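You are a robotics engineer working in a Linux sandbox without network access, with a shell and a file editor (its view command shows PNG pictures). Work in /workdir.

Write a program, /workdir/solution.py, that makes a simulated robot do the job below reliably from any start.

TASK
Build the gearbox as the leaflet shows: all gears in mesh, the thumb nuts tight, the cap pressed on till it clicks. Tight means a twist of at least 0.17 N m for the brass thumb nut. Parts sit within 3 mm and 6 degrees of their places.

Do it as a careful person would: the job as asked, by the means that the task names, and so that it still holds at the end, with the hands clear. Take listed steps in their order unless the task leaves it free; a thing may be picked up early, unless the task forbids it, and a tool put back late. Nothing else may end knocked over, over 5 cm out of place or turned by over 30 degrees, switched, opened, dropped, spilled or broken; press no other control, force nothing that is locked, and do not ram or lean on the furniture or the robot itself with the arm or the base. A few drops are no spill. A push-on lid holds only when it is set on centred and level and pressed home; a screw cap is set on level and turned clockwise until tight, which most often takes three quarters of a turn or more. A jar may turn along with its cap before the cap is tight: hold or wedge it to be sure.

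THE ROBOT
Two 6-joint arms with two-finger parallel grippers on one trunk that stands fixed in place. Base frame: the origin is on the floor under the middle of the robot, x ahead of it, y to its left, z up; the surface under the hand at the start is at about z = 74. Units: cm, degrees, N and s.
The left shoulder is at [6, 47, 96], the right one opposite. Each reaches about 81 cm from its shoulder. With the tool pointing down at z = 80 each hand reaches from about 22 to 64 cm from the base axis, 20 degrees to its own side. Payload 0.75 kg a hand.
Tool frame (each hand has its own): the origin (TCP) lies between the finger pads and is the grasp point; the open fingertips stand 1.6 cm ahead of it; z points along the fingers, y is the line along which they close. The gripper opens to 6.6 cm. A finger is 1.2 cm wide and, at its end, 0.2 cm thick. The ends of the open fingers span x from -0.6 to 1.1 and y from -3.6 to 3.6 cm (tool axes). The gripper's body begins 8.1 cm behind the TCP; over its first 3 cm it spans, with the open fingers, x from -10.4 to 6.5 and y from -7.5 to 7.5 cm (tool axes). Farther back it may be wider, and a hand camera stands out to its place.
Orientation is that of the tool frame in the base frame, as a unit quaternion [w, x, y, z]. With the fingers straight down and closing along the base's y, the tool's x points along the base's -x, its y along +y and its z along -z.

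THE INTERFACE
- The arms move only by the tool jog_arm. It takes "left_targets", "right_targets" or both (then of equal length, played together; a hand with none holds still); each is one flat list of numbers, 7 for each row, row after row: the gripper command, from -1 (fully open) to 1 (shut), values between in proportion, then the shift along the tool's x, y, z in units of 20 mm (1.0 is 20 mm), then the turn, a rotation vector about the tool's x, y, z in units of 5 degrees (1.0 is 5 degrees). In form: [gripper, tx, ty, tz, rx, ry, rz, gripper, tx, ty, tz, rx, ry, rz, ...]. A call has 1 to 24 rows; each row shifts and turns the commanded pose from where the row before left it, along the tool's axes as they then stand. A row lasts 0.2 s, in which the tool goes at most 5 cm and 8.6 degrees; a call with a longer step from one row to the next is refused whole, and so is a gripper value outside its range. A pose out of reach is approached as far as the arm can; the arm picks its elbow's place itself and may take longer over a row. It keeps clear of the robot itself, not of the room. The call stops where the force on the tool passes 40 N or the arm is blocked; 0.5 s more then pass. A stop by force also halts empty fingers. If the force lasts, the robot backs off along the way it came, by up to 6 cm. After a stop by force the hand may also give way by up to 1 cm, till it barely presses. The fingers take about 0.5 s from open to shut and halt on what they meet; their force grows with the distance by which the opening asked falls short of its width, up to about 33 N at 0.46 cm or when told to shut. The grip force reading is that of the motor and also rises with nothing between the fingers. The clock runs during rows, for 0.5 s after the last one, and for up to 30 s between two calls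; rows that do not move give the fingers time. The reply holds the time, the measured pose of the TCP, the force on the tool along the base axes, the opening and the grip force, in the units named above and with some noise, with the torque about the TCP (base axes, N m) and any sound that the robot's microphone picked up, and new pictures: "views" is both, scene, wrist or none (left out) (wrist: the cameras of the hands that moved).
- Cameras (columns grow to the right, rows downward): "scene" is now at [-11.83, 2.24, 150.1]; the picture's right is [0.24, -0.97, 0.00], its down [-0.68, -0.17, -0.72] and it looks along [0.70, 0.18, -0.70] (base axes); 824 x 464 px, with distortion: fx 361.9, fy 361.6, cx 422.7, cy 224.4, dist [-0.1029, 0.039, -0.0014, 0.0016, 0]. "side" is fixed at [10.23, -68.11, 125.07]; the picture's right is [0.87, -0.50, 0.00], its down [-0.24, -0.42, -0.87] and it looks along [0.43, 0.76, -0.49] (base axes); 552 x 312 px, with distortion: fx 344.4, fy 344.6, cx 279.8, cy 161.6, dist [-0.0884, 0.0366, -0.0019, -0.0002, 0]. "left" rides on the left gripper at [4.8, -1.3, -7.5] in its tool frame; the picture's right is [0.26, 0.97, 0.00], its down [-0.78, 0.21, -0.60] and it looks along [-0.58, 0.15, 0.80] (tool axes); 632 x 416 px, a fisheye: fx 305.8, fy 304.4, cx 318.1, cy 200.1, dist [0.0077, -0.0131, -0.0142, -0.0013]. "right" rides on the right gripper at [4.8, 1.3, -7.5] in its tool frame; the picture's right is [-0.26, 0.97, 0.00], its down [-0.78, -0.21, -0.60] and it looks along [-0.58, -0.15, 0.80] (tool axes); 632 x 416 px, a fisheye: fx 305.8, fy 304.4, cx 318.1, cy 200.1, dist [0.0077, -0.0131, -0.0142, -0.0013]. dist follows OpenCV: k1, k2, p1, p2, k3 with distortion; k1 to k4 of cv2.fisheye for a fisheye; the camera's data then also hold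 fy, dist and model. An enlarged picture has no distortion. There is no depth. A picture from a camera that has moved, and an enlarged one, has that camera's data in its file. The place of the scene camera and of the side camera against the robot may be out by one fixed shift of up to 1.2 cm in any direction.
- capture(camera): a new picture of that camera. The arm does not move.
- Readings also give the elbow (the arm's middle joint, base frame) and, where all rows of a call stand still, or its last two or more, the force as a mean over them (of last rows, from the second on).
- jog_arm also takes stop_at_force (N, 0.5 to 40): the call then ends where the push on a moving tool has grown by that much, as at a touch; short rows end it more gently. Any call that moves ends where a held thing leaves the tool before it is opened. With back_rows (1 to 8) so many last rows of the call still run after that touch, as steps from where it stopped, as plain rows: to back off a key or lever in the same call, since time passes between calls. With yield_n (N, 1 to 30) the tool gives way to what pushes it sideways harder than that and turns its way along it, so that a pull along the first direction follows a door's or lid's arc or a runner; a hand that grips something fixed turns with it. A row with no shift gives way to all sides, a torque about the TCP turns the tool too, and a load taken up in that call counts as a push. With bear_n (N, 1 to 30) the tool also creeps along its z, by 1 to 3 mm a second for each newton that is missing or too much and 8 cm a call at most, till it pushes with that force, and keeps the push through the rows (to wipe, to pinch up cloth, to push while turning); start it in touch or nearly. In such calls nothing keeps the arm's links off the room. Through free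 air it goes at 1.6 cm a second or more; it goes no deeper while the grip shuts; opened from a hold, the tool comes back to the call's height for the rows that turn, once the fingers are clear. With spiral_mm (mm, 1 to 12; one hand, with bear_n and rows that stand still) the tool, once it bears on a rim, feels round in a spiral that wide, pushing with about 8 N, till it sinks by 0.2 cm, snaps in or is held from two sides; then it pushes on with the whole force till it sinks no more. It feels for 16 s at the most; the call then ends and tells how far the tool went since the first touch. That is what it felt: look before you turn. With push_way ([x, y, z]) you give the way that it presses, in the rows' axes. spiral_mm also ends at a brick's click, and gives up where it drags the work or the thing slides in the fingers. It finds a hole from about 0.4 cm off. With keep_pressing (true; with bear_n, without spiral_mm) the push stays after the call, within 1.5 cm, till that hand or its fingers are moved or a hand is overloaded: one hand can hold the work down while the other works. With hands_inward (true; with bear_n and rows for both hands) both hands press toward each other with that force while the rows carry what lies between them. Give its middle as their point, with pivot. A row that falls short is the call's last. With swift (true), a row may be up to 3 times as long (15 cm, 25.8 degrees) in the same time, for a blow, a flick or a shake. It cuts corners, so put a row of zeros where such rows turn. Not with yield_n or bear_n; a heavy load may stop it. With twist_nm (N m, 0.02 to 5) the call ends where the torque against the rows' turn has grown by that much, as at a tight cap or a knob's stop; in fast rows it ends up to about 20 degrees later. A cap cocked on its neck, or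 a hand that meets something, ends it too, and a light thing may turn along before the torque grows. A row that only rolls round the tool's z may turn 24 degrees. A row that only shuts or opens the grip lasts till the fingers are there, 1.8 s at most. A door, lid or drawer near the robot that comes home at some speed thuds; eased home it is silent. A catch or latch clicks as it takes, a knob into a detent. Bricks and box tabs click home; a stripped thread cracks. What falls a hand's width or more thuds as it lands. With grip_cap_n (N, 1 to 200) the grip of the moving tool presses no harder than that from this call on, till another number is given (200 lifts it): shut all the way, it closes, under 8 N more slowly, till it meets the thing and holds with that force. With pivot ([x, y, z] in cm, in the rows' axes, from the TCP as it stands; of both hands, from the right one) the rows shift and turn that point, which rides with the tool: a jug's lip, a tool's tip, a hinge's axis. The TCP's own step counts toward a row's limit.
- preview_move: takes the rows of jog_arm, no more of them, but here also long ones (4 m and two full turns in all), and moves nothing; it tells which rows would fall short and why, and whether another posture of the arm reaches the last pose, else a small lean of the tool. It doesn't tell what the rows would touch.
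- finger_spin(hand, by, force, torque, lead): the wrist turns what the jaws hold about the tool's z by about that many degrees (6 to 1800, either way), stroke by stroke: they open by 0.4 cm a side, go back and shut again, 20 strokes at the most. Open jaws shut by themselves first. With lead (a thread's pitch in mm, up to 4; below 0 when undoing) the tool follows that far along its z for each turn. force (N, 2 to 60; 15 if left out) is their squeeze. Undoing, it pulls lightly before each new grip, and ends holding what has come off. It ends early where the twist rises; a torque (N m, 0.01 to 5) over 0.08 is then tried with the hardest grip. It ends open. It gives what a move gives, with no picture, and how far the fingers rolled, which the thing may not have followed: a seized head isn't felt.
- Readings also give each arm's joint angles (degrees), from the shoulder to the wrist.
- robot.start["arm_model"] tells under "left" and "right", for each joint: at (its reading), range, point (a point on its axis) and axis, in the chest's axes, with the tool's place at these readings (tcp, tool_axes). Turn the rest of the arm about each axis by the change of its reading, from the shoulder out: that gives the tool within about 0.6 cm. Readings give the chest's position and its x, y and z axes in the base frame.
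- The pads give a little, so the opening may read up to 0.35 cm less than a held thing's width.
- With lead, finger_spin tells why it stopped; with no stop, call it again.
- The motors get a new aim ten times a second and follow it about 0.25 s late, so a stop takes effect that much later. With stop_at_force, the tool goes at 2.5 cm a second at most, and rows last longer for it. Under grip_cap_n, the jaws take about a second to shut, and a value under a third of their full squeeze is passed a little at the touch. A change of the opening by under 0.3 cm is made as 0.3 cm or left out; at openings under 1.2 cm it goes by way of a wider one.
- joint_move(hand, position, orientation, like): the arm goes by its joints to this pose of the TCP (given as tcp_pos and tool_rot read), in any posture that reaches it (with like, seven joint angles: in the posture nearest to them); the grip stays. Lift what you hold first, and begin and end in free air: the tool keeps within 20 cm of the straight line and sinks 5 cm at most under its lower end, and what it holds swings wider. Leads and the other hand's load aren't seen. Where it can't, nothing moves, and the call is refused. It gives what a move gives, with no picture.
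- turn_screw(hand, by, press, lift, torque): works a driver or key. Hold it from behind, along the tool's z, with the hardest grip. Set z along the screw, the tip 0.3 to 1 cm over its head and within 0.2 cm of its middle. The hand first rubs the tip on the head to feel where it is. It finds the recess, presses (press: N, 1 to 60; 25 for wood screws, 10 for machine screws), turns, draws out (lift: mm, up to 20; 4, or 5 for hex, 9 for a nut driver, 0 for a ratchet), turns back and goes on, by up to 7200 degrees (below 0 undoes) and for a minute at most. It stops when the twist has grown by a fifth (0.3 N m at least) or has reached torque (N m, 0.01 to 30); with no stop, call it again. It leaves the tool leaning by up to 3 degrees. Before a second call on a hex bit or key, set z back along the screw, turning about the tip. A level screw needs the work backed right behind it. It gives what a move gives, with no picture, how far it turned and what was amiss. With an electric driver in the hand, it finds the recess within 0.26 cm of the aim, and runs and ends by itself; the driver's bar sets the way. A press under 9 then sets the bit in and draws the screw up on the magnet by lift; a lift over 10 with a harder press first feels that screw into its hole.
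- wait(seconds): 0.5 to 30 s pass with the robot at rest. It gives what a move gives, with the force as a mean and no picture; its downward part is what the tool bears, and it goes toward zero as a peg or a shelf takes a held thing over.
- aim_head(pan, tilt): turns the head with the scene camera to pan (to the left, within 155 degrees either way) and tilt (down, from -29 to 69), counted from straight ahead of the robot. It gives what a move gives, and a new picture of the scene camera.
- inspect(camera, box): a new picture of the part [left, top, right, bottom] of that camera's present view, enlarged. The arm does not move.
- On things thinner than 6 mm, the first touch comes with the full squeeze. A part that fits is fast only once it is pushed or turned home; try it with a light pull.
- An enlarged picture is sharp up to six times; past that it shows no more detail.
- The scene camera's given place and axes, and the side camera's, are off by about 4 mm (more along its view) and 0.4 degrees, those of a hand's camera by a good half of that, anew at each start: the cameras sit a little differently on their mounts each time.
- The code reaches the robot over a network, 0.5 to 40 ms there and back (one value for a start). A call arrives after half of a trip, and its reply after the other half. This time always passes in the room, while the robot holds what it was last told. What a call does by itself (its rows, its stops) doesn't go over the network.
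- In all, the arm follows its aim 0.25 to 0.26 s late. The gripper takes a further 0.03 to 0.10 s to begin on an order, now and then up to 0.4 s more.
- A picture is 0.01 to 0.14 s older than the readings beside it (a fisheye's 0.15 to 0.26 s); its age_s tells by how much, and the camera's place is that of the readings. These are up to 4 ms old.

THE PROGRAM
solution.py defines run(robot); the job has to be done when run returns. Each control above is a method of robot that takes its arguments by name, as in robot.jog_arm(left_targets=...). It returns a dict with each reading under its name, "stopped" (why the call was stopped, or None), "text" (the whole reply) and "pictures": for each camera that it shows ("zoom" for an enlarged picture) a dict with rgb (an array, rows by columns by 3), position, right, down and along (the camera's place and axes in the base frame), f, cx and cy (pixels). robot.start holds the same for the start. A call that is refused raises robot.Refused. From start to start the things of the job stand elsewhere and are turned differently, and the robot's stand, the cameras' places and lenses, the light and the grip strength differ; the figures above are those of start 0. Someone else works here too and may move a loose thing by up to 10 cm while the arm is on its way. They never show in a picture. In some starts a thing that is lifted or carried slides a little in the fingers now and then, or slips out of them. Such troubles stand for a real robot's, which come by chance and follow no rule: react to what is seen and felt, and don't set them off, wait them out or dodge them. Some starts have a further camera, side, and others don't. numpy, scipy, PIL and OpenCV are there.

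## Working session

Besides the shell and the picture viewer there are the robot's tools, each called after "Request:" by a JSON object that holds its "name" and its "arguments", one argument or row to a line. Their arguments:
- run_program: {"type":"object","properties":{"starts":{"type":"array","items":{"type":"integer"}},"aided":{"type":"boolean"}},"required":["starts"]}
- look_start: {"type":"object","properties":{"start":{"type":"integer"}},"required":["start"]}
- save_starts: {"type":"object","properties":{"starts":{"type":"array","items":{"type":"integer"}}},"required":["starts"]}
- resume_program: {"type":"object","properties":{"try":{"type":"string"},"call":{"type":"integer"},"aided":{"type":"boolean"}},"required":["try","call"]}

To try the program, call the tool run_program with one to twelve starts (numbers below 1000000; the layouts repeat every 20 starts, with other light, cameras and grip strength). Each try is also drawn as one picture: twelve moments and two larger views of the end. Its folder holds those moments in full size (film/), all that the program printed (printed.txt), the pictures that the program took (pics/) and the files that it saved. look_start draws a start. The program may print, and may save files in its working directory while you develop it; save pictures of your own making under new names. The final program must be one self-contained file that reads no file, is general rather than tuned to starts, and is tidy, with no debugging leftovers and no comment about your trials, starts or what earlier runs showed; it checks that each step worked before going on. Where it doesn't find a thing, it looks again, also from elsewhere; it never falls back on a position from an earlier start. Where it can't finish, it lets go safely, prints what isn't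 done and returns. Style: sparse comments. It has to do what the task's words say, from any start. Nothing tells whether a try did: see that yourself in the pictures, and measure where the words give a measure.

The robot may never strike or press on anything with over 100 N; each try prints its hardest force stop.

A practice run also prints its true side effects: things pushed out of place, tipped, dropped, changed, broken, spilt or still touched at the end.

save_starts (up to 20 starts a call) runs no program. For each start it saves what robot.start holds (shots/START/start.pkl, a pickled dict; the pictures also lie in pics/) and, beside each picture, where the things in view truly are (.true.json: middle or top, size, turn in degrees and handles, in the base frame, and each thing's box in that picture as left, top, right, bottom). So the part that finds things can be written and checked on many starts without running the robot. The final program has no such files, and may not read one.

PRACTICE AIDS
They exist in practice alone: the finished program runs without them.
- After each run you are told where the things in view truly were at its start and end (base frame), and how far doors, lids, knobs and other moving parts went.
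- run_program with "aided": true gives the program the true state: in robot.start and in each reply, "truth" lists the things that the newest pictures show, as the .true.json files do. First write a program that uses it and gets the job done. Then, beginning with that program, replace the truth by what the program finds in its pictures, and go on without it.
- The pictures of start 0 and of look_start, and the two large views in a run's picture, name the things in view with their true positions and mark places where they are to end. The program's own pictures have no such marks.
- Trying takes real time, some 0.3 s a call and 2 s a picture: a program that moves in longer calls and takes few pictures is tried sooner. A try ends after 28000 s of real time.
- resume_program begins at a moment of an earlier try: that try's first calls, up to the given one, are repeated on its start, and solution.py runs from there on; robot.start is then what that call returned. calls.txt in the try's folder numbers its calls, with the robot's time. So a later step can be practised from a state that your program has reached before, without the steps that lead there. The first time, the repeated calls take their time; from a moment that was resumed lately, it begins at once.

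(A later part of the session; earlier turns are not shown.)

```bash
cd /workdir && cat src/d_arm.py src/e_table.py src/f_rig.py
```

```text
class Setback(Exception):
    """A step went wrong and has to be tried afresh."""


def tool_down(yaw, lean=0.0):
    """The tool's axes with the camera looking along `yaw` and the fingers leaning that way."""
    return rot(Z * yaw) @ rot(-Y * lean) @ np.diag([-1.0, 1, -1])


def between(A, B, share):
    return pose(A[:3, 3] + share * (B[:3, 3] - A[:3, 3]), A[:3, :3] @ rot(share * rotvec(inv(A) @ B)))


class Chain:
    """The kinematics of one arm's six moving joints."""
    JOINTS = [0, 1, 3, 4, 5, 6]

    def __init__(self, model, chest):
        self.zero = np.array(model['at'])[self.JOINTS]
        self.range = np.array(model['range'])[self.JOINTS]
        self.points = np.array(model['point'])[self.JOINTS] + chest
        self.axes = np.array([a / np.linalg.norm(a) for a in np.array(model['axis'])[self.JOINTS]])
        self.tool = pose(np.array(model['tcp']) + chest, Rotation.from_matrix(np.array(model['tool_axes']).T).as_matrix())
        self.shoulder = self.points[1]
        self.length = norm(self.points[2] - self.points[1]) + norm(self.points[4] - self.points[2])
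        self.hand = norm(self.tool[:3, 3] - self.points[4])
        self.hand_of_roll = np.sign(self.axes[5] @ self.tool[:3, 2])

    def forward(self, q):
        """The tool's pose, its Jacobian and the places of the joints."""
        R, t, axes, points = np.eye(3), np.zeros(3), [], []
        for axis, point, angle in zip(self.axes, self.points, q - self.zero):
            axes.append(R @ axis)
            points.append(R @ point + t)
            R = R @ rot(axis * angle)
            t = points[-1] - R @ point
        T, axes, points = pose(t, R) @ self.tool, np.array(axes), np.array(points)
        return T, np.vstack([np.radians(np.cross(axes, T[:3, 3] - points)).T, axes.T]), points

    def inverse(self, goal, q):
        for _ in range(40):
            T, J, _ = self.forward(q)
            step = np.linalg.solve(J.T @ J + 1e-5 * np.eye(6), J.T @ difference(goal, T))
            q = q + step * min(1, 15 / (np.abs(step).max() + 1e-9))
            if np.abs(step).max() < 1e-3:
                break
        return q

    def stretch(self, T):
        """How far the wrist is from the shoulder with the tool at T."""
        return norm(T[:3, 3] - self.hand * T[:3, 2] - self.shoulder)

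    def wrist(self, T):
        """Roughly how far the wrist is swivelled, bent and rolled with the tool at T."""
        d = T[:3, 3] - self.hand * T[:3, 2] - self.shoulder
        side = heading(bearing_of(d) + 90)
        forearm = rot(side * np.degrees(np.arccos(min(norm(d) / self.length, 1)))) @ d / norm(d)
        hinge = np.cross(forearm, T[:3, 2])
        hinge /= norm(hinge) + 1e-9
        return np.degrees(np.arccos([hinge @ side, forearm @ T[:3, 2], hinge @ T[:3, 1]]))


class Arm:
    """One arm, steered in joint space against the slack that friction gives each joint."""
    STIFFNESS = np.array([3.75, 3.75, 5.4, 1.5, 1.5, 0.25])

    def __init__(self, robot, side):
        self.robot, self.side = robot, side
        self.chain = Chain(robot.start['arm_model'][side], np.array(robot.start['chest position']))
        self.error = np.zeros(15)
        self.slack = np.array([[-0.15, -1.5, -0.3, -0.25, -0.35, -0.25], [0.15, 0.4, 0.45, 0.25, 0.15, 0.25]])
        self.grip, self.held, self.partner, self.clicks = -1.0, None, None, 0
        self.read(robot.start)
        self.lens = robot.start['pictures'][side]
        self.mount = inv(self.told) @ camera_pose(self.lens)
        self.command = self.q.copy()
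        self.sent = self.chain.forward(self.q)[0]

    def read(self, reply):
        self.reply = reply
        self.clicks += 'click' in reply.get('text', '')
        self.gap = reply[self.side + '_finger_gap']
        w, x, y, z = reply[self.side + '_tool_rot']
        self.told = pose(reply[self.side + '_tcp_pos'], Rotation.from_quat([x, y, z, w]).as_matrix())
        q = np.array(reply[self.side + '_joint angles'])[Chain.JOINTS]
        T, J, _ = self.chain.forward(q)
        weight = np.repeat([100, 20], 3)
        self.q = q + np.linalg.lstsq(np.vstack([J * weight[:, None], 25 * np.eye(6)]),
                                     np.r_[difference(self.told, T) * weight, np.zeros(6)], rcond=None)[0]

    @property
    def tool(self):
        return pose(self.error[12:]) @ self.chain.forward(self.q + self.error[:6])[0]

    def camera(self, q, error):
        return pose(error[12:]) @ self.chain.forward(q + error[:6])[0] @ nudge(error[6:12]) @ self.mount

    def look(self, point, radius):
        """An enlarged picture of everything within `radius` of `point`."""
        self.send([self.command])
        T = self.camera(self.q, self.error)
        p = apply(inv(T), point)
        picture = enlarge(self.robot, self.side, self.lens, p / p[2], radius * norm(p) / p[2] ** 2)
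        view = View(picture['rgb'], picture['f'], (picture['cx'], picture['cy']), T)
        view.cover(hand_solids(round(self.gap, 1))[:4], self.tool, 0.12)
        return view

    def azimuth(self, p):
        return bearing_of(p - self.chain.shoulder)

    def distance(self, p):
        return np.linalg.norm(p[..., :2] - self.chain.shoulder[:2], axis=-1)

    def stretch(self, T):
        return self.chain.stretch(pose(-self.error[12:]) @ T)

    def open(self, gap):
        self.grip = float(np.clip(1 - gap / 3.3, -1, 1))
        self.send([self.command])

    def shut(self):
        self.grip = 1.0
        self.send([self.command] * 2)

    def joints_for(self, T, near):
        return self.chain.inverse(pose(-self.error[12:]) @ T, near + self.error[:6]) - self.error[:6]

    def jog(self, rows, **stops):
        """Plays rows. A stop makes the measured pose the commanded one, for both arms."""
        reply = self.robot.jog_arm(views='none', **{self.side + '_targets': np.ravel(rows).tolist()}, **stops)
        self.read(reply)
        if reply['stopped'] or 'out of reach' in reply['text']:
            for arm in [self, self.partner][:2 if reply['stopped'] else 1]:
                arm.read(reply)
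                arm.command, arm.sent = arm.q.copy(), arm.told
            raise Setback(reply['stopped'] or 'the arm fell short')

    def send(self, commands):
        rows = []
        for q in commands:
            goal, start = self.chain.forward(q)[0], self.sent
            d = offset(inv(start) @ goal)
            count = int(max(norm(d[:3]) / 4.9, norm(d[3:]) / 8.5)) + 1
            for k in range(count):
                T = between(start, goal, (k + 1) / count)
                rows.append(np.r_[self.grip, offset(inv(self.sent) @ T) / np.repeat([2, 5], 3)])
                self.sent = T
        self.command = np.array(commands[-1])
        for k in range(0, len(rows), 24):
            self.jog(rows[k:k + 24])

    def follow(self, path, gain=0.4):
        """Runs through joint targets, leading each joint by its slack, and learns that slack."""
        command, last, run, commands = self.command, self.q, np.zeros(6), []
        for q in path:
            step = np.where(np.abs(q - last) > 0.08, q - last, 0)
            run = np.where(step * run < 0, 0, run) + step
            command = np.where(step != 0, q + np.where(step > 0, self.slack[1], self.slack[0]), command)
            last = last + step
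            commands.append(command)
        self.send(commands)
        for side, sign in enumerate((-1, 1)):
            self.slack[side] += (run * sign > 0.2) * gain * (command - self.q - self.slack[side])

    def move(self, *goals, pace=3.5):
        path, q, start = [], self.q, self.tool
        for goal in goals:
            d = offset(inv(start) @ goal)
            count = int(max(norm(d[:3]) / pace, norm(d[3:]) / 7.5)) + 1
            for k in range(count):
                q = self.joints_for(between(start, goal, (k + 1) / count), q)
                path.append(q)
            start = goal
        self.follow(path)

    def shift(self, d, rows=1):
        goal = pose(d) @ self.sent
        self.send([self.chain.inverse(between(self.sent, goal, (k + 1) / rows), self.command) for k in range(rows)])

    def jump(self, T):
        q = self.joints_for(T, self.q)
        T = self.chain.forward(q)[0]
        x, y, z, w = Rotation.from_matrix(T[:3, :3]).as_quat()
        self.read(self.robot.joint_move(hand=self.side, position=T[:3, 3].tolist(), orientation=[w, x, y, z],
                                        like=np.insert(q, 2, 0).tolist()))
        self.command, self.sent = q, T

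    def miss(self, point, target):
        """How far beside `target` the shoulder joint alone would lower `point` of the tool, and its height over it."""
        T, J, _ = self.chain.forward(self.q + self.error[:6])
        way = J[:3, 1] + np.cross(np.radians(J[3:, 1]), T[:3, :3] @ point)
        d = target - apply(self.tool, point)
        return d - way * d[2] / way[2], -d[2]

    def line_up(self, goal, point, tolerance, height=1.1):
        """Brings `point` of the tool to rest over the place that it has with the tool at `goal`."""
        target = apply(goal, point)
        slope = Z + heading(self.azimuth(target)) * (self.chain.shoulder[2] - target[2]) / self.distance(target)
        hover = pose(height * slope) @ goal
        for _ in range(4):
            if self.miss(point, target)[1] < height + 0.8:
                self.move(pose(1.5 * Z) @ hover, pace=1.5)
            self.move(hover, pace=1.5)
            for count in range(16):
                miss, over = self.miss(point, target)
                log('   line', miss[:2] * 10, round(over * 10, 1))  #dbg
                if over < 0.06:
                    break
                if over > height + 0.6:
                    self.shift(miss - (over - height) * slope)
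                elif norm(miss) < tolerance + 0.006 * count:
                    return
                else:
                    self.shift(miss * min(1, 0.5 + 0.04 / norm(miss)))
            height += 0.2
        raise Setback('the hand does not come to rest in line')

    def over(self, goal, point):
        return (apply(self.tool, point) - apply(goal, point))[2]

    def dip(self, goal, point, spare, beyond):
        """Lowers `point` to within `spare` of its height at `goal` by the shoulder alone, which keeps it in line."""
        middle, play = self.slack.mean(0), 0.2 * np.ptp(self.slack, axis=0)
        command = self.q + np.clip(self.command - self.q, middle - play, middle + play)
        command[1], drop = self.command[1], -self.chain.forward(self.q)[1][2, 1]
        for _ in range(5):
            over = self.over(goal, point)
            if over < spare:
                break
            most = self.q[1] + self.slack[1, 1] + (over + beyond) / drop + 1.0
            command[1] = min(command[1] + max(over + beyond, 0.3) / drop, max(most, command[1] + 0.1))
            self.send([command])
        log(' dip', (apply(self.tool, point) - apply(goal, point)) * 10)  #dbg
        return self.over(goal, point)

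    def push(self, goal, point, force):
        """Shifts `point` toward its place at `goal`, with each joint wound up for a plumb push of `force` on top."""
        q = self.joints_for(pose(apply(goal, point) - apply(self.tool, point)) @ self.tool, self.q)
        share = np.clip((q - self.q) / 0.4, -1, 1)
        share[1] = 1
        torque = np.degrees(self.chain.forward(q)[1][2]) / 100 * force
        command = q + self.slack.mean(0) + np.ptp(self.slack, axis=0) / 2 * share - torque / self.STIFFNESS
        self.send(np.linspace(self.command, command, 3)[1:])

    def lower(self, goal, point, force, stride=0.6, stray=1.0):
        """Goes straight down to `goal`, pushing up to `force` on what resists. Gives how far short it ends."""
        push, step, short = 0.0, stride, self.over(goal, point)
        for _ in range(24):
            if short < 0.08 or norm((apply(self.tool, point) - apply(goal, point))[:2]) > stray:
                break
            self.push(pose(max(short - step, -0.1) * Z) @ goal, point, push)
            before, short = short, self.over(goal, point)
            log('   lower', push, (apply(self.tool, point) - apply(goal, point)) * 10, self.reply[self.side + '_contact_force'])  #dbg
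            step = stride if before - short > 0.25 else 0.1
            if before - short < 0.1:
                if push >= force or self.reply[self.side + '_contact_force'][2] > 34:
                    break
                push = min(push + 3, force)
        return short

    def relax(self):
        self.send(np.linspace(self.command, self.q + self.slack.mean(0), 3)[1:])

    def rise(self, height):
        self.move(pose(1.2 * Z) @ self.tool, pose(height * Z) @ self.tool, pace=1.5)

    def roll_rows(self, angle):
        """Rows that turn the last joint alone to `angle`, clockwise as seen along the fingers."""
        turn = angle - self.command[5] * self.chain.hand_of_roll
        count = int(abs(turn) / 23.9) + 1
        self.sent = self.sent @ pose(yaw=turn)
        self.command = np.r_[self.command[:5], angle * self.chain.hand_of_roll]
        return [[self.grip, 0, 0, 0, 0, 0, turn / count / 5]] * count

    def regrip(self, angle, gap):
        """Opens, rolls to `angle` and shuts."""
        self.grip, still = 1 - gap / 3.3, [0] * 6
        self.jog([[self.grip] + still] + self.roll_rows(angle) + [[self.grip] + still, [1.0] + still])
        self.grip = 1.0

    def creep(self, turn):
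        """Rolls on a little and gives the torque."""
        self.jog(self.roll_rows(self.command[5] * self.chain.hand_of_roll + turn))
        return self.reply[self.side + '_wrist_torque'][2]


def opened(mask, rows, columns):
    return cv2.morphologyEx(np.uint8(mask), cv2.MORPH_OPEN, np.ones((rows, columns), np.uint8))


class Chart:
    """A picture of the table redrawn as seen from straight above."""
    CELL, CORNER, SIZE = 0.25, np.array([18.0, -60.0]), (230, 480)
    # hue and its tolerance, least and most saturation, least and most brightness against the table
    TINTS = dict(base=(0, 180, 0, 0.2, 0.3, 0.92), ring=(222, 22, 0.25, 1, 0.3, 9), cover=(0, 180, 0, 0.18, 1.0, 9),
                 sun=(44, 14, 0.62, 1, 0.3, 9), planet=(19, 12, 0.4, 1, 0.3, 9), crank=(0, 14, 0.25, 1, 0.5, 9),
                 bearing=(0, 16, 0.27, 1, 0.55, 9), cap=(130, 40, 0.2, 1, 0.3, 9), nut=(39, 16, 0.66, 1, 0.3, 9))

    def __init__(self, view, table):
        self.view, self.table = view, table
        self.cells = np.moveaxis(np.indices(self.SIZE), 0, -1) * self.CELL + self.CORNER
        self.smooth = cv2.GaussianBlur(view.rgb, (0, 0), 1.0)
        self.wood = np.median(self.colours(0)[60:160, 160:360].reshape(-1, 3), 0)
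        self.leaflet = self.behind_leaflets()
        bare = self.tinted(0, 38, 13, 0.11, 0.62, 0.5, 1.25) | self.tinted(0, 0, 180, 0, 0.2, 0.93, 1.25)
        labels = cv2.connectedComponents(opened(bare & ~self.leaflet, 5, 5), connectivity=4)[1]
        self.bare = labels == np.bincount(labels[60:160, 160:360].ravel(), minlength=2)[1:].argmax() + 1

    def colours(self, height):
        uv = self.view.project(np.dstack([self.cells, np.full(self.SIZE, self.table + height)]))
        return cv2.remap(self.smooth, np.float32(uv), None, cv2.INTER_LINEAR)

    def tinted(self, height, hue, tolerance, pale, vivid, dark, bright):
        balanced = np.float32(self.colours(height) / self.wood * (1, 0.89, 0.71))
        h, s, v = cv2.split(cv2.cvtColor(balanced, cv2.COLOR_RGB2HSV))
        return (np.abs(wrap(h - hue)) <= tolerance) & (s >= pale) & (s <= vivid) & (v > dark) & (v < bright)

    def behind_leaflets(self):
        """The cells beyond the long thin shadows at the leaflets' feet."""
        dark = np.uint8(self.tinted(0, 0, 180, 0, 1, 0.01, 0.45) & (self.cells[..., 0] > 48))
        lines = cv2.HoughLinesP(dark - opened(dark, 8, 8), 1, np.pi / 360, 60, minLineLength=72, maxLineGap=5)
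        feet = np.zeros(self.SIZE, np.uint8)
        for u0, v0, u1, v1 in [] if lines is None else lines.reshape(-1, 4):
            if abs(v1 - v0) < 0.2 * abs(u1 - u0):
                more = np.array([u1 - u0, v1 - v0]) / np.hypot(u1 - u0, v1 - v0) * 30
                cv2.line(feet, np.int32((u0, v0) - more).tolist(), np.int32((u1, v1) + more).tolist(), 1)
        return np.maximum.accumulate(feet) > 0

    def at(self, grid, points):
        cell = np.rint((points - self.CORNER) / self.CELL).astype(int).clip(0, np.array(self.SIZE) - 1)
        return grid[cell[..., 0], cell[..., 1]]

    def raster(self, outlines, margin):
        mask = np.zeros(self.SIZE, np.uint8)
        for outline in outlines:
            hull = cv2.convexHull(np.int32((np.asarray(outline)[:, :2] - self.CORNER)[:, ::-1] / self.CELL))
            cv2.fillPoly(mask, [hull], 1)
            cv2.polylines(mask, [hull], True, 1, int(2 * margin / self.CELL) + 1)
        return mask > 0

    def clutter(self, known, area):
        """Points on the highest things that would fit the patches which no `known` points explain."""
        eye = self.view.T[:3, 3]
        shadows = [np.vstack([P, eye + (P - eye) * (self.table - eye[2]) / (P[:, 2:] - eye[2])]) for P in known]
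        patch = opened(~self.bare & ~self.leaflet & ~self.raster(shadows, 1.3) & area, 7, 7)
        points, standing = [np.zeros((0, 3))], patch > 0
        for height in np.arange(1, 16, 2.0):
            k = (eye[2] - self.table) / (eye[2] - self.table - height)
            cell = np.float32((eye[:2] + (self.cells - eye[:2]) * k - self.CORNER) / self.CELL)
            standing &= cv2.remap(patch, cell[..., 1], cell[..., 0], cv2.INTER_NEAREST) > 0
            cells = self.cells[::4, ::4][standing[::4, ::4]]
            points.append(np.c_[cells, np.full(len(cells), self.table + height + 0.5)])
        feet = self.cells[:, ::6][np.diff(self.leaflet[:, ::6], axis=0, prepend=False)]
        points += [np.c_[feet + (0.35 * height, 0), np.full(len(feet), self.table + height)] for height in range(1, 30, 2)]
        return np.vstack(points)

    def candidates(self, kind, foot, taken):
        """Middles of the patches that have the part's colour and size, the likeliest first."""
        shape = SHAPES[kind]
        mask = np.float32(self.tinted(foot + min(shape.height, 1.2), *self.TINTS[kind]))
        n = int((1.3 * shape.radius + 1) / self.CELL)
        r = np.hypot(*np.indices((2 * n + 1, 2 * n + 1)) - n) / n
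        score = cv2.GaussianBlur(cv2.filter2D(mask, -1, (1 - 2 * r ** 2) * (r < 1) / n ** 2), (0, 0), 1.5)
        peaks = (score == cv2.dilate(score, np.ones((n | 1, n | 1), np.uint8))) & (score > 0.02)
        rim = (r > 0.75) & (r < 1)
        peaks &= (cv2.filter2D(np.float32(self.bare), -1, rim / rim.sum()) > (0.08 if foot else 0.4)) & ~self.leaflet
        for centre, radius in taken:
            peaks &= np.linalg.norm(self.cells - centre[:2], axis=2) > radius
        ranked = sorted(zip(self.cells[peaks], score[peaks]), key=lambda peak: -peak[1])
        return [(np.r_[p, self.table + foot], s) for p, s in ranked]

    def find(self, kind, count, foot=0.0, taken=()):
        """Poses of up to `count` upright parts of one kind, outside the circles `taken`."""
        shape, period, fits, found = SHAPES[kind], PERIODS[kind], [], []
        for p, tint in self.candidates(kind, foot, taken)[:2 * count + 5]:
            guesses = [pose(p, yaw=a) @ pose(-shape.middle) for a in np.arange(0, max(period, 1), min(6, period / 4) or 1)]
            view = self.view.crop(p + Z * shape.height / 2, shape.radius + shape.height / 2 + 2.5)
            sigma = [1, 1, 1 if kind == 'base' else 0.01, 0.3, 0.3, 5 if period else 0.01]
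            fit = view.locate(alone(kind), guesses, 2.2 if shape.radius > 2 else 1.2, sigma, level=True)
            fits.append((fit.support + 0.3 * min(tint, 0.5), fit.T))
        for quality, T in sorted(fits, key=lambda fit: -fit[0]):
            if quality > 0.55 and all(norm(T[:3, 3] - other[:3, 3]) > 1.5 for other in found):
                found.append(T)
        return found[:count]


class Rig:
    """A Kalman filter over both arms' joint and camera errors and the pose of the gearbox base."""
    SPREAD = np.array([1.2, 0.5, 0.5, 3.3, 2.2, 3.5, 0.2, 0.2, 0.2, 0.3, 0.3, 0.3, 0.5, 0.4, 0.15])

    def __init__(self, arms, base):
        self.arms = arms
        self.state = np.r_[np.zeros(30), base[:3, 3], yaw_of(base)]
        self.covariance = np.diag(np.r_[self.SPREAD, self.SPREAD, 1, 1, 1, 1] ** 2)
        self.random = np.random.default_rng(0)

    def errors(self, arm, state):
        return state[15 * self.arms.index(arm):][:15]

    @property
    def base(self):
        return pose(self.state[30:33], yaw=self.state[33])

    def loosen(self, shift, turn):
        self.covariance[30:, 30:] += np.diag([shift, shift, 0, turn]) ** 2

    def update(self, predict, measured, information):
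        noise = np.linalg.inv(information + 1e-3 * np.eye(6)) + np.diag(np.repeat([0.02, 0.06], 3) ** 2)
        x, back = self.state, inv(measured)
        for _ in range(4):
            miss = offset(back @ predict(x))
            H = np.column_stack([(offset(back @ predict(x + e)) - miss) * 100 for e in np.eye(34) / 100])
            gain = self.covariance @ H.T @ np.linalg.inv(H @ self.covariance @ H.T + noise)
            x = self.state - gain @ (miss + H @ (self.state - x))
        self.state, self.covariance = x, self.covariance - gain @ H @ self.covariance
        self.covariance = (self.covariance + self.covariance.T) / 2
        for arm in self.arms:
            arm.error = self.errors(arm, x)

    def see_base(self, arm, view, parts, others=()):
        """Finds the base with `parts` on it in a hand camera's picture and learns from it."""
        def predict(x):
            return inv(arm.camera(arm.q, self.errors(arm, x))) @ pose(x[30:33], yaw=x[33])

        expected = view.T @ predict(self.state)
        guesses = [view.T @ predict(x) for x in self.random.multivariate_normal(self.state, self.covariance, 200)]
        shift, turn = np.std([offset(inv(expected) @ T) for T in guesses], 0).reshape(2, 3).max(1)
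        guesses = [expected] + guesses[:int(6 * turn ** 2)]
        sigma = np.repeat([0.3 + shift, 1 + turn], 3)
        reaches = (14, 12, 9, 9, 6, 4, 3, 2) if turn > 1 else (9, 6, 4, 3, 2)
        fits = [view.refine(parts, T, sigma, others, reaches=reaches)
                for T in view.search(parts, guesses, min(0.6 + 2 * shift, 4), others, keep=8 if turn > 1 else 2)]
        fit = max(fits, key=lambda fit: fit.support, default=None)
        if fit is None or fit.support < 0.36:
            return None
        self.update(predict, inv(view.T) @ fit.T, fit.information)
        self.fit = fit  #dbg
        view.T = arm.camera(arm.q, arm.error)
        return fit.support

    def see_fingers(self, arm, view):
        parts = [(finger, np.eye(4)) for finger in fingers(arm.gap)]
        view.masked[:] = 0
        fit = view.locate(parts, [arm.tool], 0.8, np.repeat([0.3, 0.5], 3))
        self.fit = fit  #dbg
        if fit.support > 0.4:
            self.update(lambda x: inv(nudge(self.errors(arm, x)[6:12]) @ arm.mount), inv(view.T) @ fit.T, fit.information)
        return fit.support
```

```bash
cd /workdir && cat src/g_bench.py dbg.py body.py lg.sh
```

```text
COUNTS = dict(ring=1, cover=1, sun=1, crank=1, planet=3, bearing=4, cap=1, nut=3)
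WIDTHS = dict(bearing=2.2, ring=1.43, planet=2.2, sun=1.9, cover=1.58, nut=2.35, crank=2.6, cap=2.0)
PINCH = np.array([0.3, 0, TIP])
TABLE, PEDESTAL = 74.0, 1.2
HEAD_AIMS = ((0, 55), (14, 50), (-14, 50))
LEANS = (0, 7, 14, 20, 25, 30)
PLATFORM = np.array([(x, y, z + 4 * (abs(y) > 38)) for y in np.arange(-60, 60, 1.5)
                     for x, z in ((17.6, 79), (17.6, 81), (17.6, 83.4), (15.6, 83.4), (13, 83.4), (10, 83.4))])
Plan = namedtuple('Plan', 'cost arm hand target')


def grips(kind):
    """Where the fingertips may take a part, as poses in its frame; they close along y."""
    if kind == 'ring':
        return [pose(5.885 * heading(a) + 0.45 * Z, yaw=a + side) for a in range(5, 360, 10) for side in (90, -90)]
    if kind == 'cover':
        return [pose(2.5 * heading(a) + 1.3 * Z, yaw=a + side) for a in (0, 120, 240) for side in (0, 180)]
    if kind == 'crank':
        return [pose(0.15 * Z, yaw=side + a) for side in (0, 180) for a in (0, 15, -15)]
    height = dict(bearing=0.05, planet=1.35, sun=3.4, nut=0.25, cap=0.25)[kind]
    return [pose(height * Z, yaw=a) for a in range(0, 360, 15)]


def hand_on(grip, lean):
    return grip @ pose(0.4 * abs(np.sin(np.radians(lean))) * Z, tool_down(0, lean)) @ pose(-PINCH)


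def tool_yaw(T):
    return bearing_of(T[:3, 1]) - 90


def turns(T, period):
    return [T @ pose(yaw=a) for a in range(0, 360, period or 15)]


def effort(distance):
    """Roughly how awkward it is to work that far from a shoulder."""
    return (np.maximum(distance - 52, 0) / 8) ** 2 + np.maximum(distance - 63, 0) ** 2 / 2


def cheapest(option):
    return option[0]


def outside(outline, points):
    """How far points lie outside the convex hull of an outline, seen from above."""
    sides = ConvexHull(outline[:, :2]).equations
    return (points[:, :2] @ sides[:, :2].T + sides[:, 2]).max(1)


class Part:
    """A part and its pose: on the table while loose, on the base once fitted."""

    def __init__(self, kind, T):
        self.kind, self.T, self.shape = kind, T, SHAPES[kind]

    @property
    def place(self):
        return self.T[:3, 3]

    @property
    def points(self):
        return apply(self.T, self.shape.points[::3])


class Bench:
    """What lies where, and how the arms get about, look, take and let go."""

    def __init__(self, robot):
        self.robot = robot
        self.arms = [Arm(robot, 'left'), Arm(robot, 'right')]
        self.arms[0].partner, self.arms[1].partner = self.arms[::-1]
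        self.loose, self.fitted, self.clutter = [], [], np.zeros((0, 3))
        self.rig = self.busy = self.strip = self.load = self.pending = self.seat = self.head_error = None

    @property
    def table(self):
        return self.rig.base[2, 3]

    @property
    def assembly(self):
        return alone('base') + [(part.shape, part.T) for part in self.fitted]

    def of_kind(self, kind):
        return [part for part in self.fitted if part.kind == kind]

    def assembly_points(self):
        return np.vstack([apply(self.rig.base @ T, shape.points[::2]) for shape, T in self.assembly])

    def surroundings(self, skip=None):
        return np.vstack([PLATFORM, self.clutter] + [part.points for part in self.loose if part is not skip])

    def obstacles(self, skip=None):
        pending = [apply(self.rig.base, self.pending.points)] if self.pending and not skip else []
        return np.vstack([self.assembly_points(), self.surroundings(skip)] + pending)

    def rest_pose(self, arm):
        return pose((20, np.sign(arm.chain.shoulder[1]) * 40, 105), tool_down(0))

    def use(self, arm):
        """Clears the other arm out of the way."""
        if self.busy not in (None, arm):
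            self.travel(self.busy, self.rest_pose(self.busy))
        self.busy = arm

    def start(self):
        """Finds the base, learns the errors of both arms on it and surveys the table."""
        for arm in self.arms:
            arm.jump(self.rest_pose(arm))
        self.busy = None
        for aim in HEAD_AIMS:
            view = panorama(self.robot, *aim)
            found = Chart(view, TABLE).find('base', 1)
            if found:
                break
        else:
            raise Setback('the base is not to be seen')
        self.rig = Rig(self.arms, found[0])
        for arm in self.arms:
            self.calibrate(arm)
        self.use(None)
        view = panorama(self.robot, *aim)
        self.head_error = self.rig.base @ inv(self.find_base(view).T)
        self.survey(view)

    def calibrate(self, arm):
        self.use(arm)
        arm.grip, middle, seen = -0.3, self.rig.base[:3, 3] + Z, 0
        azimuth = arm.azimuth(middle)
        for turn, lean in [(0, 25), (35, 24), (-35, 24), (0, 6)] * 2:
            poses = [pose(middle - back * heading(azimuth + 0.6 * turn) + 14 * Z, tool_down(azimuth + turn, lean))
                     for back in range(7, 30)]
            arm.move(min(poses, key=lambda T: arm.stretch(T) > 56))
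            seen += self.rig.see_base(arm, arm.look(middle, 11), self.assembly) is not None
            if seen == 4:
                break
        else:
            raise Setback('the hand camera does not find the base')
        arm.open(2.4)
        support = self.rig.see_fingers(arm, arm.look(apply(arm.tool, (0.3, 0, 0.5)), 3.2))
        log('calibrated', arm.side, seen, round(support, 2), arm.error, self.rig.state[30:])  #dbg

    def find_base(self, view):
        """Fits the base, with what is on it, to a picture of the head camera."""
        base = self.rig.base
        view, sigma = view.crop(base[:3, 3], 24), [1, 1, 1 if self.head_error is None else 0.1, 0.3, 0.3, 5]
        near = view.locate(self.assembly, [base @ pose(yaw=a) for a in (-3, 0, 3)], 2.5, sigma, level=True)
        far = view.locate(self.assembly, [base @ pose(yaw=a) for a in range(-60, 61, 3)], 12, sigma, level=True, keep=6)
        log(' find_base', near.support, far.support, difference(near.T, base), difference(far.T, base))  #dbg
        return far if far.support > near.support + 0.05 else near

    def survey(self, view=None, aim=HEAD_AIMS[0]):
        """Finds the base and all that lies loose on the table."""
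        if view is None:
            self.use(None)
            view = panorama(self.robot, *aim)
        view.T = self.head_error @ view.T
        fit = self.find_base(view)
        moved = difference(fit.T, self.rig.base)
        if fit.support > 0.3 and (norm(moved[:2]) > 0.7 or abs(moved[5]) > 2):
            self.rig.state[30:] += moved[[0, 1, 2, 5]] * (1, 1, 0, 1)
            self.rig.loosen(0.5, 2)
        chart, self.loose = Chart(view, self.table), []
        taken = [(self.rig.base[:3, 3], 7.5)]
        for kind, count in COUNTS.items():
            count -= len(self.of_kind(kind))
            for T in chart.find(kind, count, PEDESTAL * (kind == 'bearing'), taken) if count else []:
                self.loose.append(Part(kind, T))
                taken.append((T[:3, 3], min(SHAPES[kind].radius, 2) + 0.5))
        known = [self.assembly_points()] + [part.points for part in self.loose]
        if self.strip is None:
            spots = [part.place for part in self.loose if part.kind == 'bearing']
            self.strip = np.vstack([np.c_[circle(2.3, p, 8), np.full(8, self.table)] for p in spots])
            self.top = chart.raster([np.vstack(known)], 0)
        area = chart.raster([np.vstack([chart.cells[self.top] + (0, y) for y in (0, 22)])], 1)
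        self.clutter = chart.clutter(known + [self.strip], area)
        self.chart = chart
        log('survey', [(p.kind, p.place[:2].round(1).tolist()) for p in self.loose])  #dbg

    def clearance(self, T, solids, points):
        near = points[np.abs(points[:, :2] - T[:2, 3]).max(1) < 20]
        P = apply(inv(T), near[near[:, 2] > min(apply(T, s.corners)[:, 2].min() for s in solids) - 0.05])
        return min(solid.distance(P).min() for solid in solids) if len(P) else 9.0

    def strain(self, arm, T, gap, points):
        """How awkward a pose of the tool is: far out, twisted or close to things."""
        stretch = arm.stretch(T)
        if stretch > 59 or abs(wrap(tool_yaw(T) - arm.azimuth(T[:3, 3]))) > 140:
            return np.inf
        swivel, bend, roll = arm.chain.wrist(T)
        if swivel > 75 or bend < 13 or roll > 150:
            return np.inf
        room = self.clearance(T, hand_solids(round(gap, 1)), points)
        posture = max(stretch - 53, 0) ** 2 / 8 + (max(25 - bend, 0) / 8) ** 2 + (swivel / 90) ** 2 + 0.3 * (roll / 90) ** 2
        return posture + 0.3 * max(1.5 - room, 0) + 8 * max(0.45 - room, 0)

    def plan(self, part, targets):
        """The least awkward way to take a part and to bring it to one of the target poses."""
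        points, width, known = self.obstacles(part), WIDTHS[part.kind], {}

        def strain(arm, T, gap):
            key = (arm.side, gap, np.rint(T * 50 + 0.123).astype(int).tobytes())
            if key not in known:
                known[key] = self.strain(arm, T, gap, points)
            return known[key]

        best = Plan(np.inf, None, None, None)
        for arm in self.arms:
            for lean in LEANS:
                for hand in [hand_on(grip, lean) for grip in grips(part.kind)]:
                    first = 0.6 * (lean / 20) ** 2 + strain(arm, part.T @ hand, width + 1.3)
                    for target in targets if first < best.cost else []:
                        cost = first + strain(arm, target @ hand, width + 0.7)
                        if cost < best.cost:
                            best = Plan(cost, arm, hand, target)
        return best

    def travel(self, arm, goal):
        """Up, across and down to `goal`, no higher than needed."""
        start, points = arm.tool, self.obstacles(self.load)
        solids = hand_solids(round(max(arm.gap, 3.3 * (1 - arm.grip)), 1))
        if self.load:
            edges = self.load.shape.points
            solids = solids + [Solid(apply(arm.held, np.vstack([edges, edges * (1, 1, 0)])[::3]))]
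        a, b = (wrap(tool_yaw(T) - arm.azimuth(T[:3, 3])) for T in (start, goal))
        swing = b - a + wrap(arm.azimuth(goal[:3, 3]) - arm.azimuth(start[:3, 3]))
        untwisted = pose(goal[:3, 3], rot(-swing * Z) @ goal[:3, :3])
        way = []
        for share in np.linspace(0, 1, int(max(norm(goal[:3, 3] - start[:3, 3]) / 3.4, abs(swing) / 7.2)) + 2):
            T = between(start, untwisted, share)
            way.append(pose(T[:3, 3], rot(share * swing * Z) @ T[:3, :3]))
        for level in min(start[2, 3], goal[2, 3]) + np.arange(0, 30, 1.0):
            raised = [pose(max(level - T[2, 3], 0) * Z) @ T for T in way]
            if all(self.clearance(pose(-1.2 * Z) @ T, solids, points) > 0.4 for T in raised[::-1]):
                break
        log(' travel', arm.side, goal[:3, 3], 'level', round(level, 1))  #dbg
        arm.move(*raised, goal)

    def see_base(self, arm, others=()):
        self.rig.loosen(0.3, 1.5)
        view = arm.look(self.rig.base[:3, 3] + 2.5 * Z, 7.5)
        before = self.rig.base  #dbg
        support = self.rig.see_base(arm, view, self.assembly, others)
        log(' base', support, difference(self.rig.base, before)[[0, 1, 5]])  #dbg
        snap('base', view, self.assembly, self.rig.base, others)  #dbg
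        if support is None:
            raise Setback('the base is not where it was')
        return view

    def spot(self, arm, part):
        """Measures a loose part with the hand camera."""
        shape, period = part.shape, PERIODS[part.kind]
        view = arm.look(apply(part.T, shape.middle + Z * shape.height / 2), max(shape.radius, shape.height / 2) + 1.3)
        guesses = [part.T @ pose(yaw=a) for a in (np.arange(-8, 9, 2) if period else [0])]
        fit = view.locate(alone(part.kind), guesses, 1.3, [0.5, 0.5, 0.15, 0.3, 0.3, 4 if period else 0.01], level=True)
        log(' spot', part.kind, round(fit.support, 2), difference(fit.T, part.T))  #dbg
        snap('spot', view, alone(part.kind), fit.T)  #dbg
        if fit.support < 0.4:
            raise Setback(f'the {part.kind} is not where it was')
        part.T = pose(fit.T[:3, 3], yaw=yaw_of(fit.T))

    def take(self, arm, goal, width, height=1.1):
        """Brings the tool down to `goal` and closes the fingers on something that wide."""
        arm.line_up(goal, PINCH, 0.09, height)
        if arm.dip(goal, PINCH, 0.2, -0.05) > 0.4:
            raise Setback('the fingers do not get down')
        arm.shut()
        log(' gap', arm.gap, (apply(arm.tool, PINCH) - apply(goal, PINCH)) * 10)  #dbg
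        if not -0.5 < arm.gap - width < 0.35:
            raise Setback('the fingers missed')

    def pick(self, part, plan):
        arm, width = plan.arm, WIDTHS[part.kind]
        log('PICK', part.kind, part.place, 'cost', plan.cost, arm.side, 'lean', tilt_of(-plan.hand), 'stretch', arm.stretch(part.T @ plan.hand), arm.stretch(plan.target @ plan.hand))  #dbg
        self.use(arm)
        arm.grip = 1 - (width + 1.3) / 3.3
        self.travel(arm, pose(4.5 * Z) @ part.T @ plan.hand)
        self.spot(arm, part)
        self.take(arm, part.T @ plan.hand, width)
        arm.held = inv(arm.tool) @ part.T
        arm.held[1, 3] = inv(plan.hand)[1, 3]
        self.load = part
        arm.move(pose(2.5 * Z) @ arm.tool, pace=1.5)

    def in_hand(self, arm):
        """Measures how the load sits in the fingers."""
        kind, shape = self.load.kind, self.load.shape
        view = arm.look(apply(arm.tool @ arm.held, shape.middle + Z * shape.height / 2), max(shape.radius, shape.height / 2) + 0.8)
        swings = [(0, a, 0) for a in (-8, -4, 0, 4, 8)] + [(a, 0, 0) for a in (-6, -3, 3, 6)]
        guesses = [arm.tool @ pose(PINCH, rot(swing)) @ pose(-PINCH) @ arm.held for swing in swings]
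        fit = view.locate(alone(kind), guesses, 0.6, [0.2, 0.2, 0.15, 3, 3, 4 if PERIODS[kind] else 0.01], keep=4)
        log(' hand', kind, round(fit.support, 2), arm.gap, difference(inv(arm.tool) @ fit.T, arm.held))  #dbg
        snap('hand', view, alone(kind), fit.T)  #dbg
        if fit.support < 0.35:
            raise Setback(f'the {kind} has slipped')
        arm.held = inv(arm.tool) @ fit.T

    def release(self, arm):
        arm.relax()
        arm.open(arm.gap + 1.0)
        self.load = None
        arm.rise(4.5)

    def put_down(self, arm, T):
        part = self.load
        self.travel(arm, pose(2 * Z) @ T @ inv(arm.held))
        self.in_hand(arm)
        arm.lower(pose(-0.1 * Z) @ T @ inv(arm.held), arm.held[:3, 3], 6)
        rest = arm.tool @ arm.held
        part.T = pose(np.r_[rest[:2, 3], self.table], yaw=yaw_of(rest))
        self.release(arm)

    def free_spots(self, part, goal, keep_off=()):
        """Bare places from which a part is easily brought to `goal`, the best first, as a cost and the poses that fit."""
        chart, shape, cells = self.chart, part.shape, self.chart.cells.reshape(-1, 2)
        room = cKDTree(np.vstack([self.obstacles(part), self.strip])[:, :2]).query(cells, distance_upper_bound=5)[0]
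        room = np.min([room] + [outside(outline, cells) for outline in keep_off], 0).reshape(chart.SIZE)
        usable = cv2.erode(np.uint8(chart.bare), np.ones((5, 5), np.uint8)) & cv2.dilate(np.uint8(self.top), np.ones((25, 25), np.uint8))
        room = np.where(usable, room, 0)
        spots = chart.cells[::4, ::4][room[::4, ::4] > 1.2]
        ways = [pose(yaw=yaw_of(part.T) + a) @ pose(-shape.middle) for a in range(0, 360, 15)]
        outline = shape.points[ConvexHull(shape.points[:, :2]).vertices] - shape.middle
        area = np.vstack([outline * k for k in (0.35, 0.7, 1)]) + shape.middle
        rooms = np.array([chart.at(room, spots[:, None] + apply(T, area)[:, :2]).min(1) for T in ways])
        there = np.min([effort(np.maximum(arm.distance(spots), arm.distance(part.place))) for arm in self.arms], 0)
        onward = np.min([effort(np.maximum(arm.distance(spots), arm.distance(goal))) for arm in self.arms], 0)
        cost = there + onward + np.maximum(4.5 - rooms.max(0), 0) ** 2 / 5 + np.maximum(28 - spots[:, 0], 0) / 4
        cost += np.linalg.norm(spots - part.place[:2], axis=1) / 40
        best, chosen = [], []
        for k in np.argsort(cost):
            if rooms[:, k].max() > 1.0 and len(best) < 5 and all(norm(spots[k] - other) > 3 for other in chosen):
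                least = max(1.0, min(rooms[:, k].max() - 1, 2.5))
                best.append((cost[k], [pose(np.r_[spots[k], self.table]) @ T for T, r in zip(ways, rooms[:, k]) if r > least]))
                chosen.append(spots[k])
        return best

    def relay(self, part, goal, keep_off=()):
        """Sets a part down where it is out of the way and in easy reach."""
        options = [(cost, self.plan(part, targets)) for cost, targets in self.free_spots(part, goal, keep_off)]
        cost, plan = min([(cost + plan.cost, plan) for cost, plan in options], key=cheapest, default=(np.inf, None))
        if cost > 30:
            return False
        log('RELAY', part.kind, plan.target[:2, 3], cost)  #dbg
        self.pick(part, plan)
        self.put_down(plan.arm, plan.target)
        return True

    def park(self, arm):
        """Sets the load down on the nearest bare place."""
        part, points = self.load, self.obstacles(self.load)
        part.T = arm.tool @ arm.held
        options = [(cost + self.strain(arm, T @ inv(arm.held), arm.gap + 1, points), T)
                   for cost, targets in self.free_spots(part, self.rig.base[:3, 3]) for T in targets]
        cost, T = min(options, key=cheapest, default=(np.inf, None))
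        if cost == np.inf:
            raise Setback(f'there is no place for the {part.kind}')
        self.put_down(arm, T)

    def back_off(self, arm, carrying):
        with suppress(Setback):
            arm.relax()
        if arm is self.busy and not carrying and arm.grip > 0.9:
            with suppress(Setback):
                arm.open(arm.gap + 0.8)
        away = (arm is not self.busy) * 4 * heading(bearing_of(arm.tool[:3, 3] - self.rig.base[:3, 3]))
        for pace in (1.5, 4.5, 4.5) if arm.tool[2, 3] < self.table + 14 else ():
            with suppress(Setback):
                arm.move(pose(max(pace - 0.2, 0) * Z) @ arm.tool, pose(6 * Z + away) @ arm.tool, pace=pace)
                break

    def withdraw(self):
        """Empties both hands and takes them away from the work, wherever they are."""
        for arm in sorted(self.arms, key=lambda arm: arm is self.busy):
            carrying = arm is self.busy and self.load is not None and arm.gap > WIDTHS[self.load.kind] / 2
            if arm is self.busy and not carrying:
                self.load = None
            if self.rig and (carrying or norm(arm.tool[:3, 3] - self.rest_pose(arm)[:3, 3]) > 4):
                self.back_off(arm, carrying)
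                if carrying:
                    self.park(arm)
                with suppress(Setback):
                    self.travel(arm, self.rest_pose(arm))
            arm.jump(self.rest_pose(arm))
        self.busy = None

import pickle, os, time
np.set_printoptions(suppress=True,linewidth=200,precision=2)
DBG=dict(n=0,calls=0,t=0,truth=None)
def log(*a):
    with open('log.txt','a') as f: print('%d %.0f'%(DBG['calls'],DBG['t']),*[round(float(x),2) if isinstance(x,(float,np.floating)) else x for x in a],file=f)
def snap(name,v,parts,T,others=()):
    DBG['n']+=1; im=v.rgb[:,:,::-1].copy()
    P,D=v.visible(parts,T,others)
    if len(P):
        uv,n=v.normals(P,D,T); m,st=v.nearest_edges(uv,n,2)
        for (u,w),a,b in zip(uv,m,st): cv2.circle(im,(int(u*16),int(w*16)),16,(0,255,0) if abs(a)<1 and b>.4 else (255,0,255),-1,cv2.LINE_AA,4)
    os.makedirs('s',exist_ok=True); f='s/%04d_%s'%(DBG['calls'],name); cv2.imwrite(f+'.jpg',im)
    pickle.dump((dict(rgb=cv2.imencode('.png',v.rgb)[1],f=v.f,centre=v.centre,T=v.T,masked=np.packbits(v.masked>0)),T),open(f+'.pk','wb'))
class Spy:
    def __init__(s,r): s.r=r; s.start=r.start; s.Refused=r.Refused
    def __getattr__(s,k):
        if k.startswith('__') or k=='r': raise AttributeError(k)
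        def call(**kw):
            out=getattr(s.r,k)(**kw); DBG['calls']+=1; DBG['t']=out.get('t',DBG['t'])
            if out.get('truth'): DBG['truth']=out['truth']
            if out.get('stopped'): log('  STOPPED',k,out['stopped'])
            if 'out of reach' in out.get('text',''): log('  SHORT',[l for l in out['text'].split('\n') if 'out of reach' in l])
            if k in('finger_spin',): log('  TEXT',[l for l in out['text'].split('\n') if not l.startswith(('left_','right_','chest','head','t:','stops so'))])
            else:
                odd=[l for l in out.get('text','').split('\n') if not l.startswith(('left','right','chest','head','t:','stopped','stops so')) and l.strip()]
                if odd and k not in('inspect','aim_head','preview_move'): log('  TEXT',odd)
            return out
        return call
def truth(*names):
    for t in DBG['truth'] or []:
        if any(n in t['name'].split() for n in names) and (33<t['centre'][0]<48 and abs(t['centre'][1])<20 or 'base' in names): log('  TRUE',t['name'],t['centre'],t['yaw'],'tilt',t['tilt'],t['foot_top_z'])
def checkpoint(job,name):
    r=job.robot; job.robot=None; ch=job.__dict__.pop('chart',None)
    for a in job.arms: a.robot=None
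    def plain(o): return (type(o).__name__,o.__dict__)
    state=dict(job={k:v for k,v in job.__dict__.items() if k not in('arms','rig','busy','loose','fitted','load','pending')},
        arms=[{k:v for k,v in a.__dict__.items() if k not in('chain','partner')} for a in job.arms],chains=[a.chain.__dict__ for a in job.arms],
        rig=(job.rig.state,job.rig.covariance),busy=job.busy and job.arms.index(job.busy),
        loose=[(p.kind,p.T) for p in job.loose],fitted=[(p.kind,p.T) for p in job.fitted],calls=DBG['calls'],
        chart=ch and (ch.view.rgb,ch.view.f,ch.view.centre,ch.view.T,ch.table))
    pickle.dump(state,open('cp_%04d_%s.pkl'%(DBG['calls'],name),'wb')); job.robot=r; job.chart=ch
    for a in job.arms: a.robot=r
def restore(cls,robot,f):
    st=pickle.load(open(f,'rb')); job=cls.__new__(cls); job.__dict__.update(st['job']); job.robot=robot; job.arms=[]; job.load=job.pending=None
    for d,c in zip(st['arms'],st['chains']):
        a=Arm.__new__(Arm); a.__dict__.update(d); a.robot=robot; a.chain=Chain.__new__(Chain); a.chain.__dict__.update(c); job.arms.append(a); a.clicks=0; a.chain.hand_of_roll=-1.0
    job.arms[0].partner,job.arms[1].partner=job.arms[::-1]; job.seat=None
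    job.rig=Rig(job.arms,np.eye(4)); job.rig.state,job.rig.covariance=st['rig']; job.busy=None if st['busy'] is None else job.arms[st['busy']]
    job.loose=[Part(*p) for p in st['loose']]; job.fitted=[Part(*p) for p in st['fitted']]; DBG['calls']=st['calls']
    if st['chart']: job.chart=Chart(View(*st['chart'][:4]),st['chart'][4])
    return job
_run=run
def run(robot):
    robot=Spy(robot)
    if robot.start['t']<1: return _run(robot)
    job=restore(Job,robot,'/workdir/runs/028_start105/cp_0527_cover.pkl')
    job.head_error=job.head@inv(panorama(robot,0,55).T); job.survey()
    try:
        for kind in ['nut','crank','cap']:
            job.attempt(job.fit,kind); checkpoint(job,kind)
    except Setback as e: log('GIVE UP',e)
    job.withdraw()
#!/bin/sh
# lg.sh run [from] [to]
awk -v a=${2:-0} -v b=${3:-99999} '$1>=a && $1<=b' runs/$1*/log.txt | grep -v -E "^[0-9]+ [0-9]+  +(line|travel)" | cut -c1-200
```

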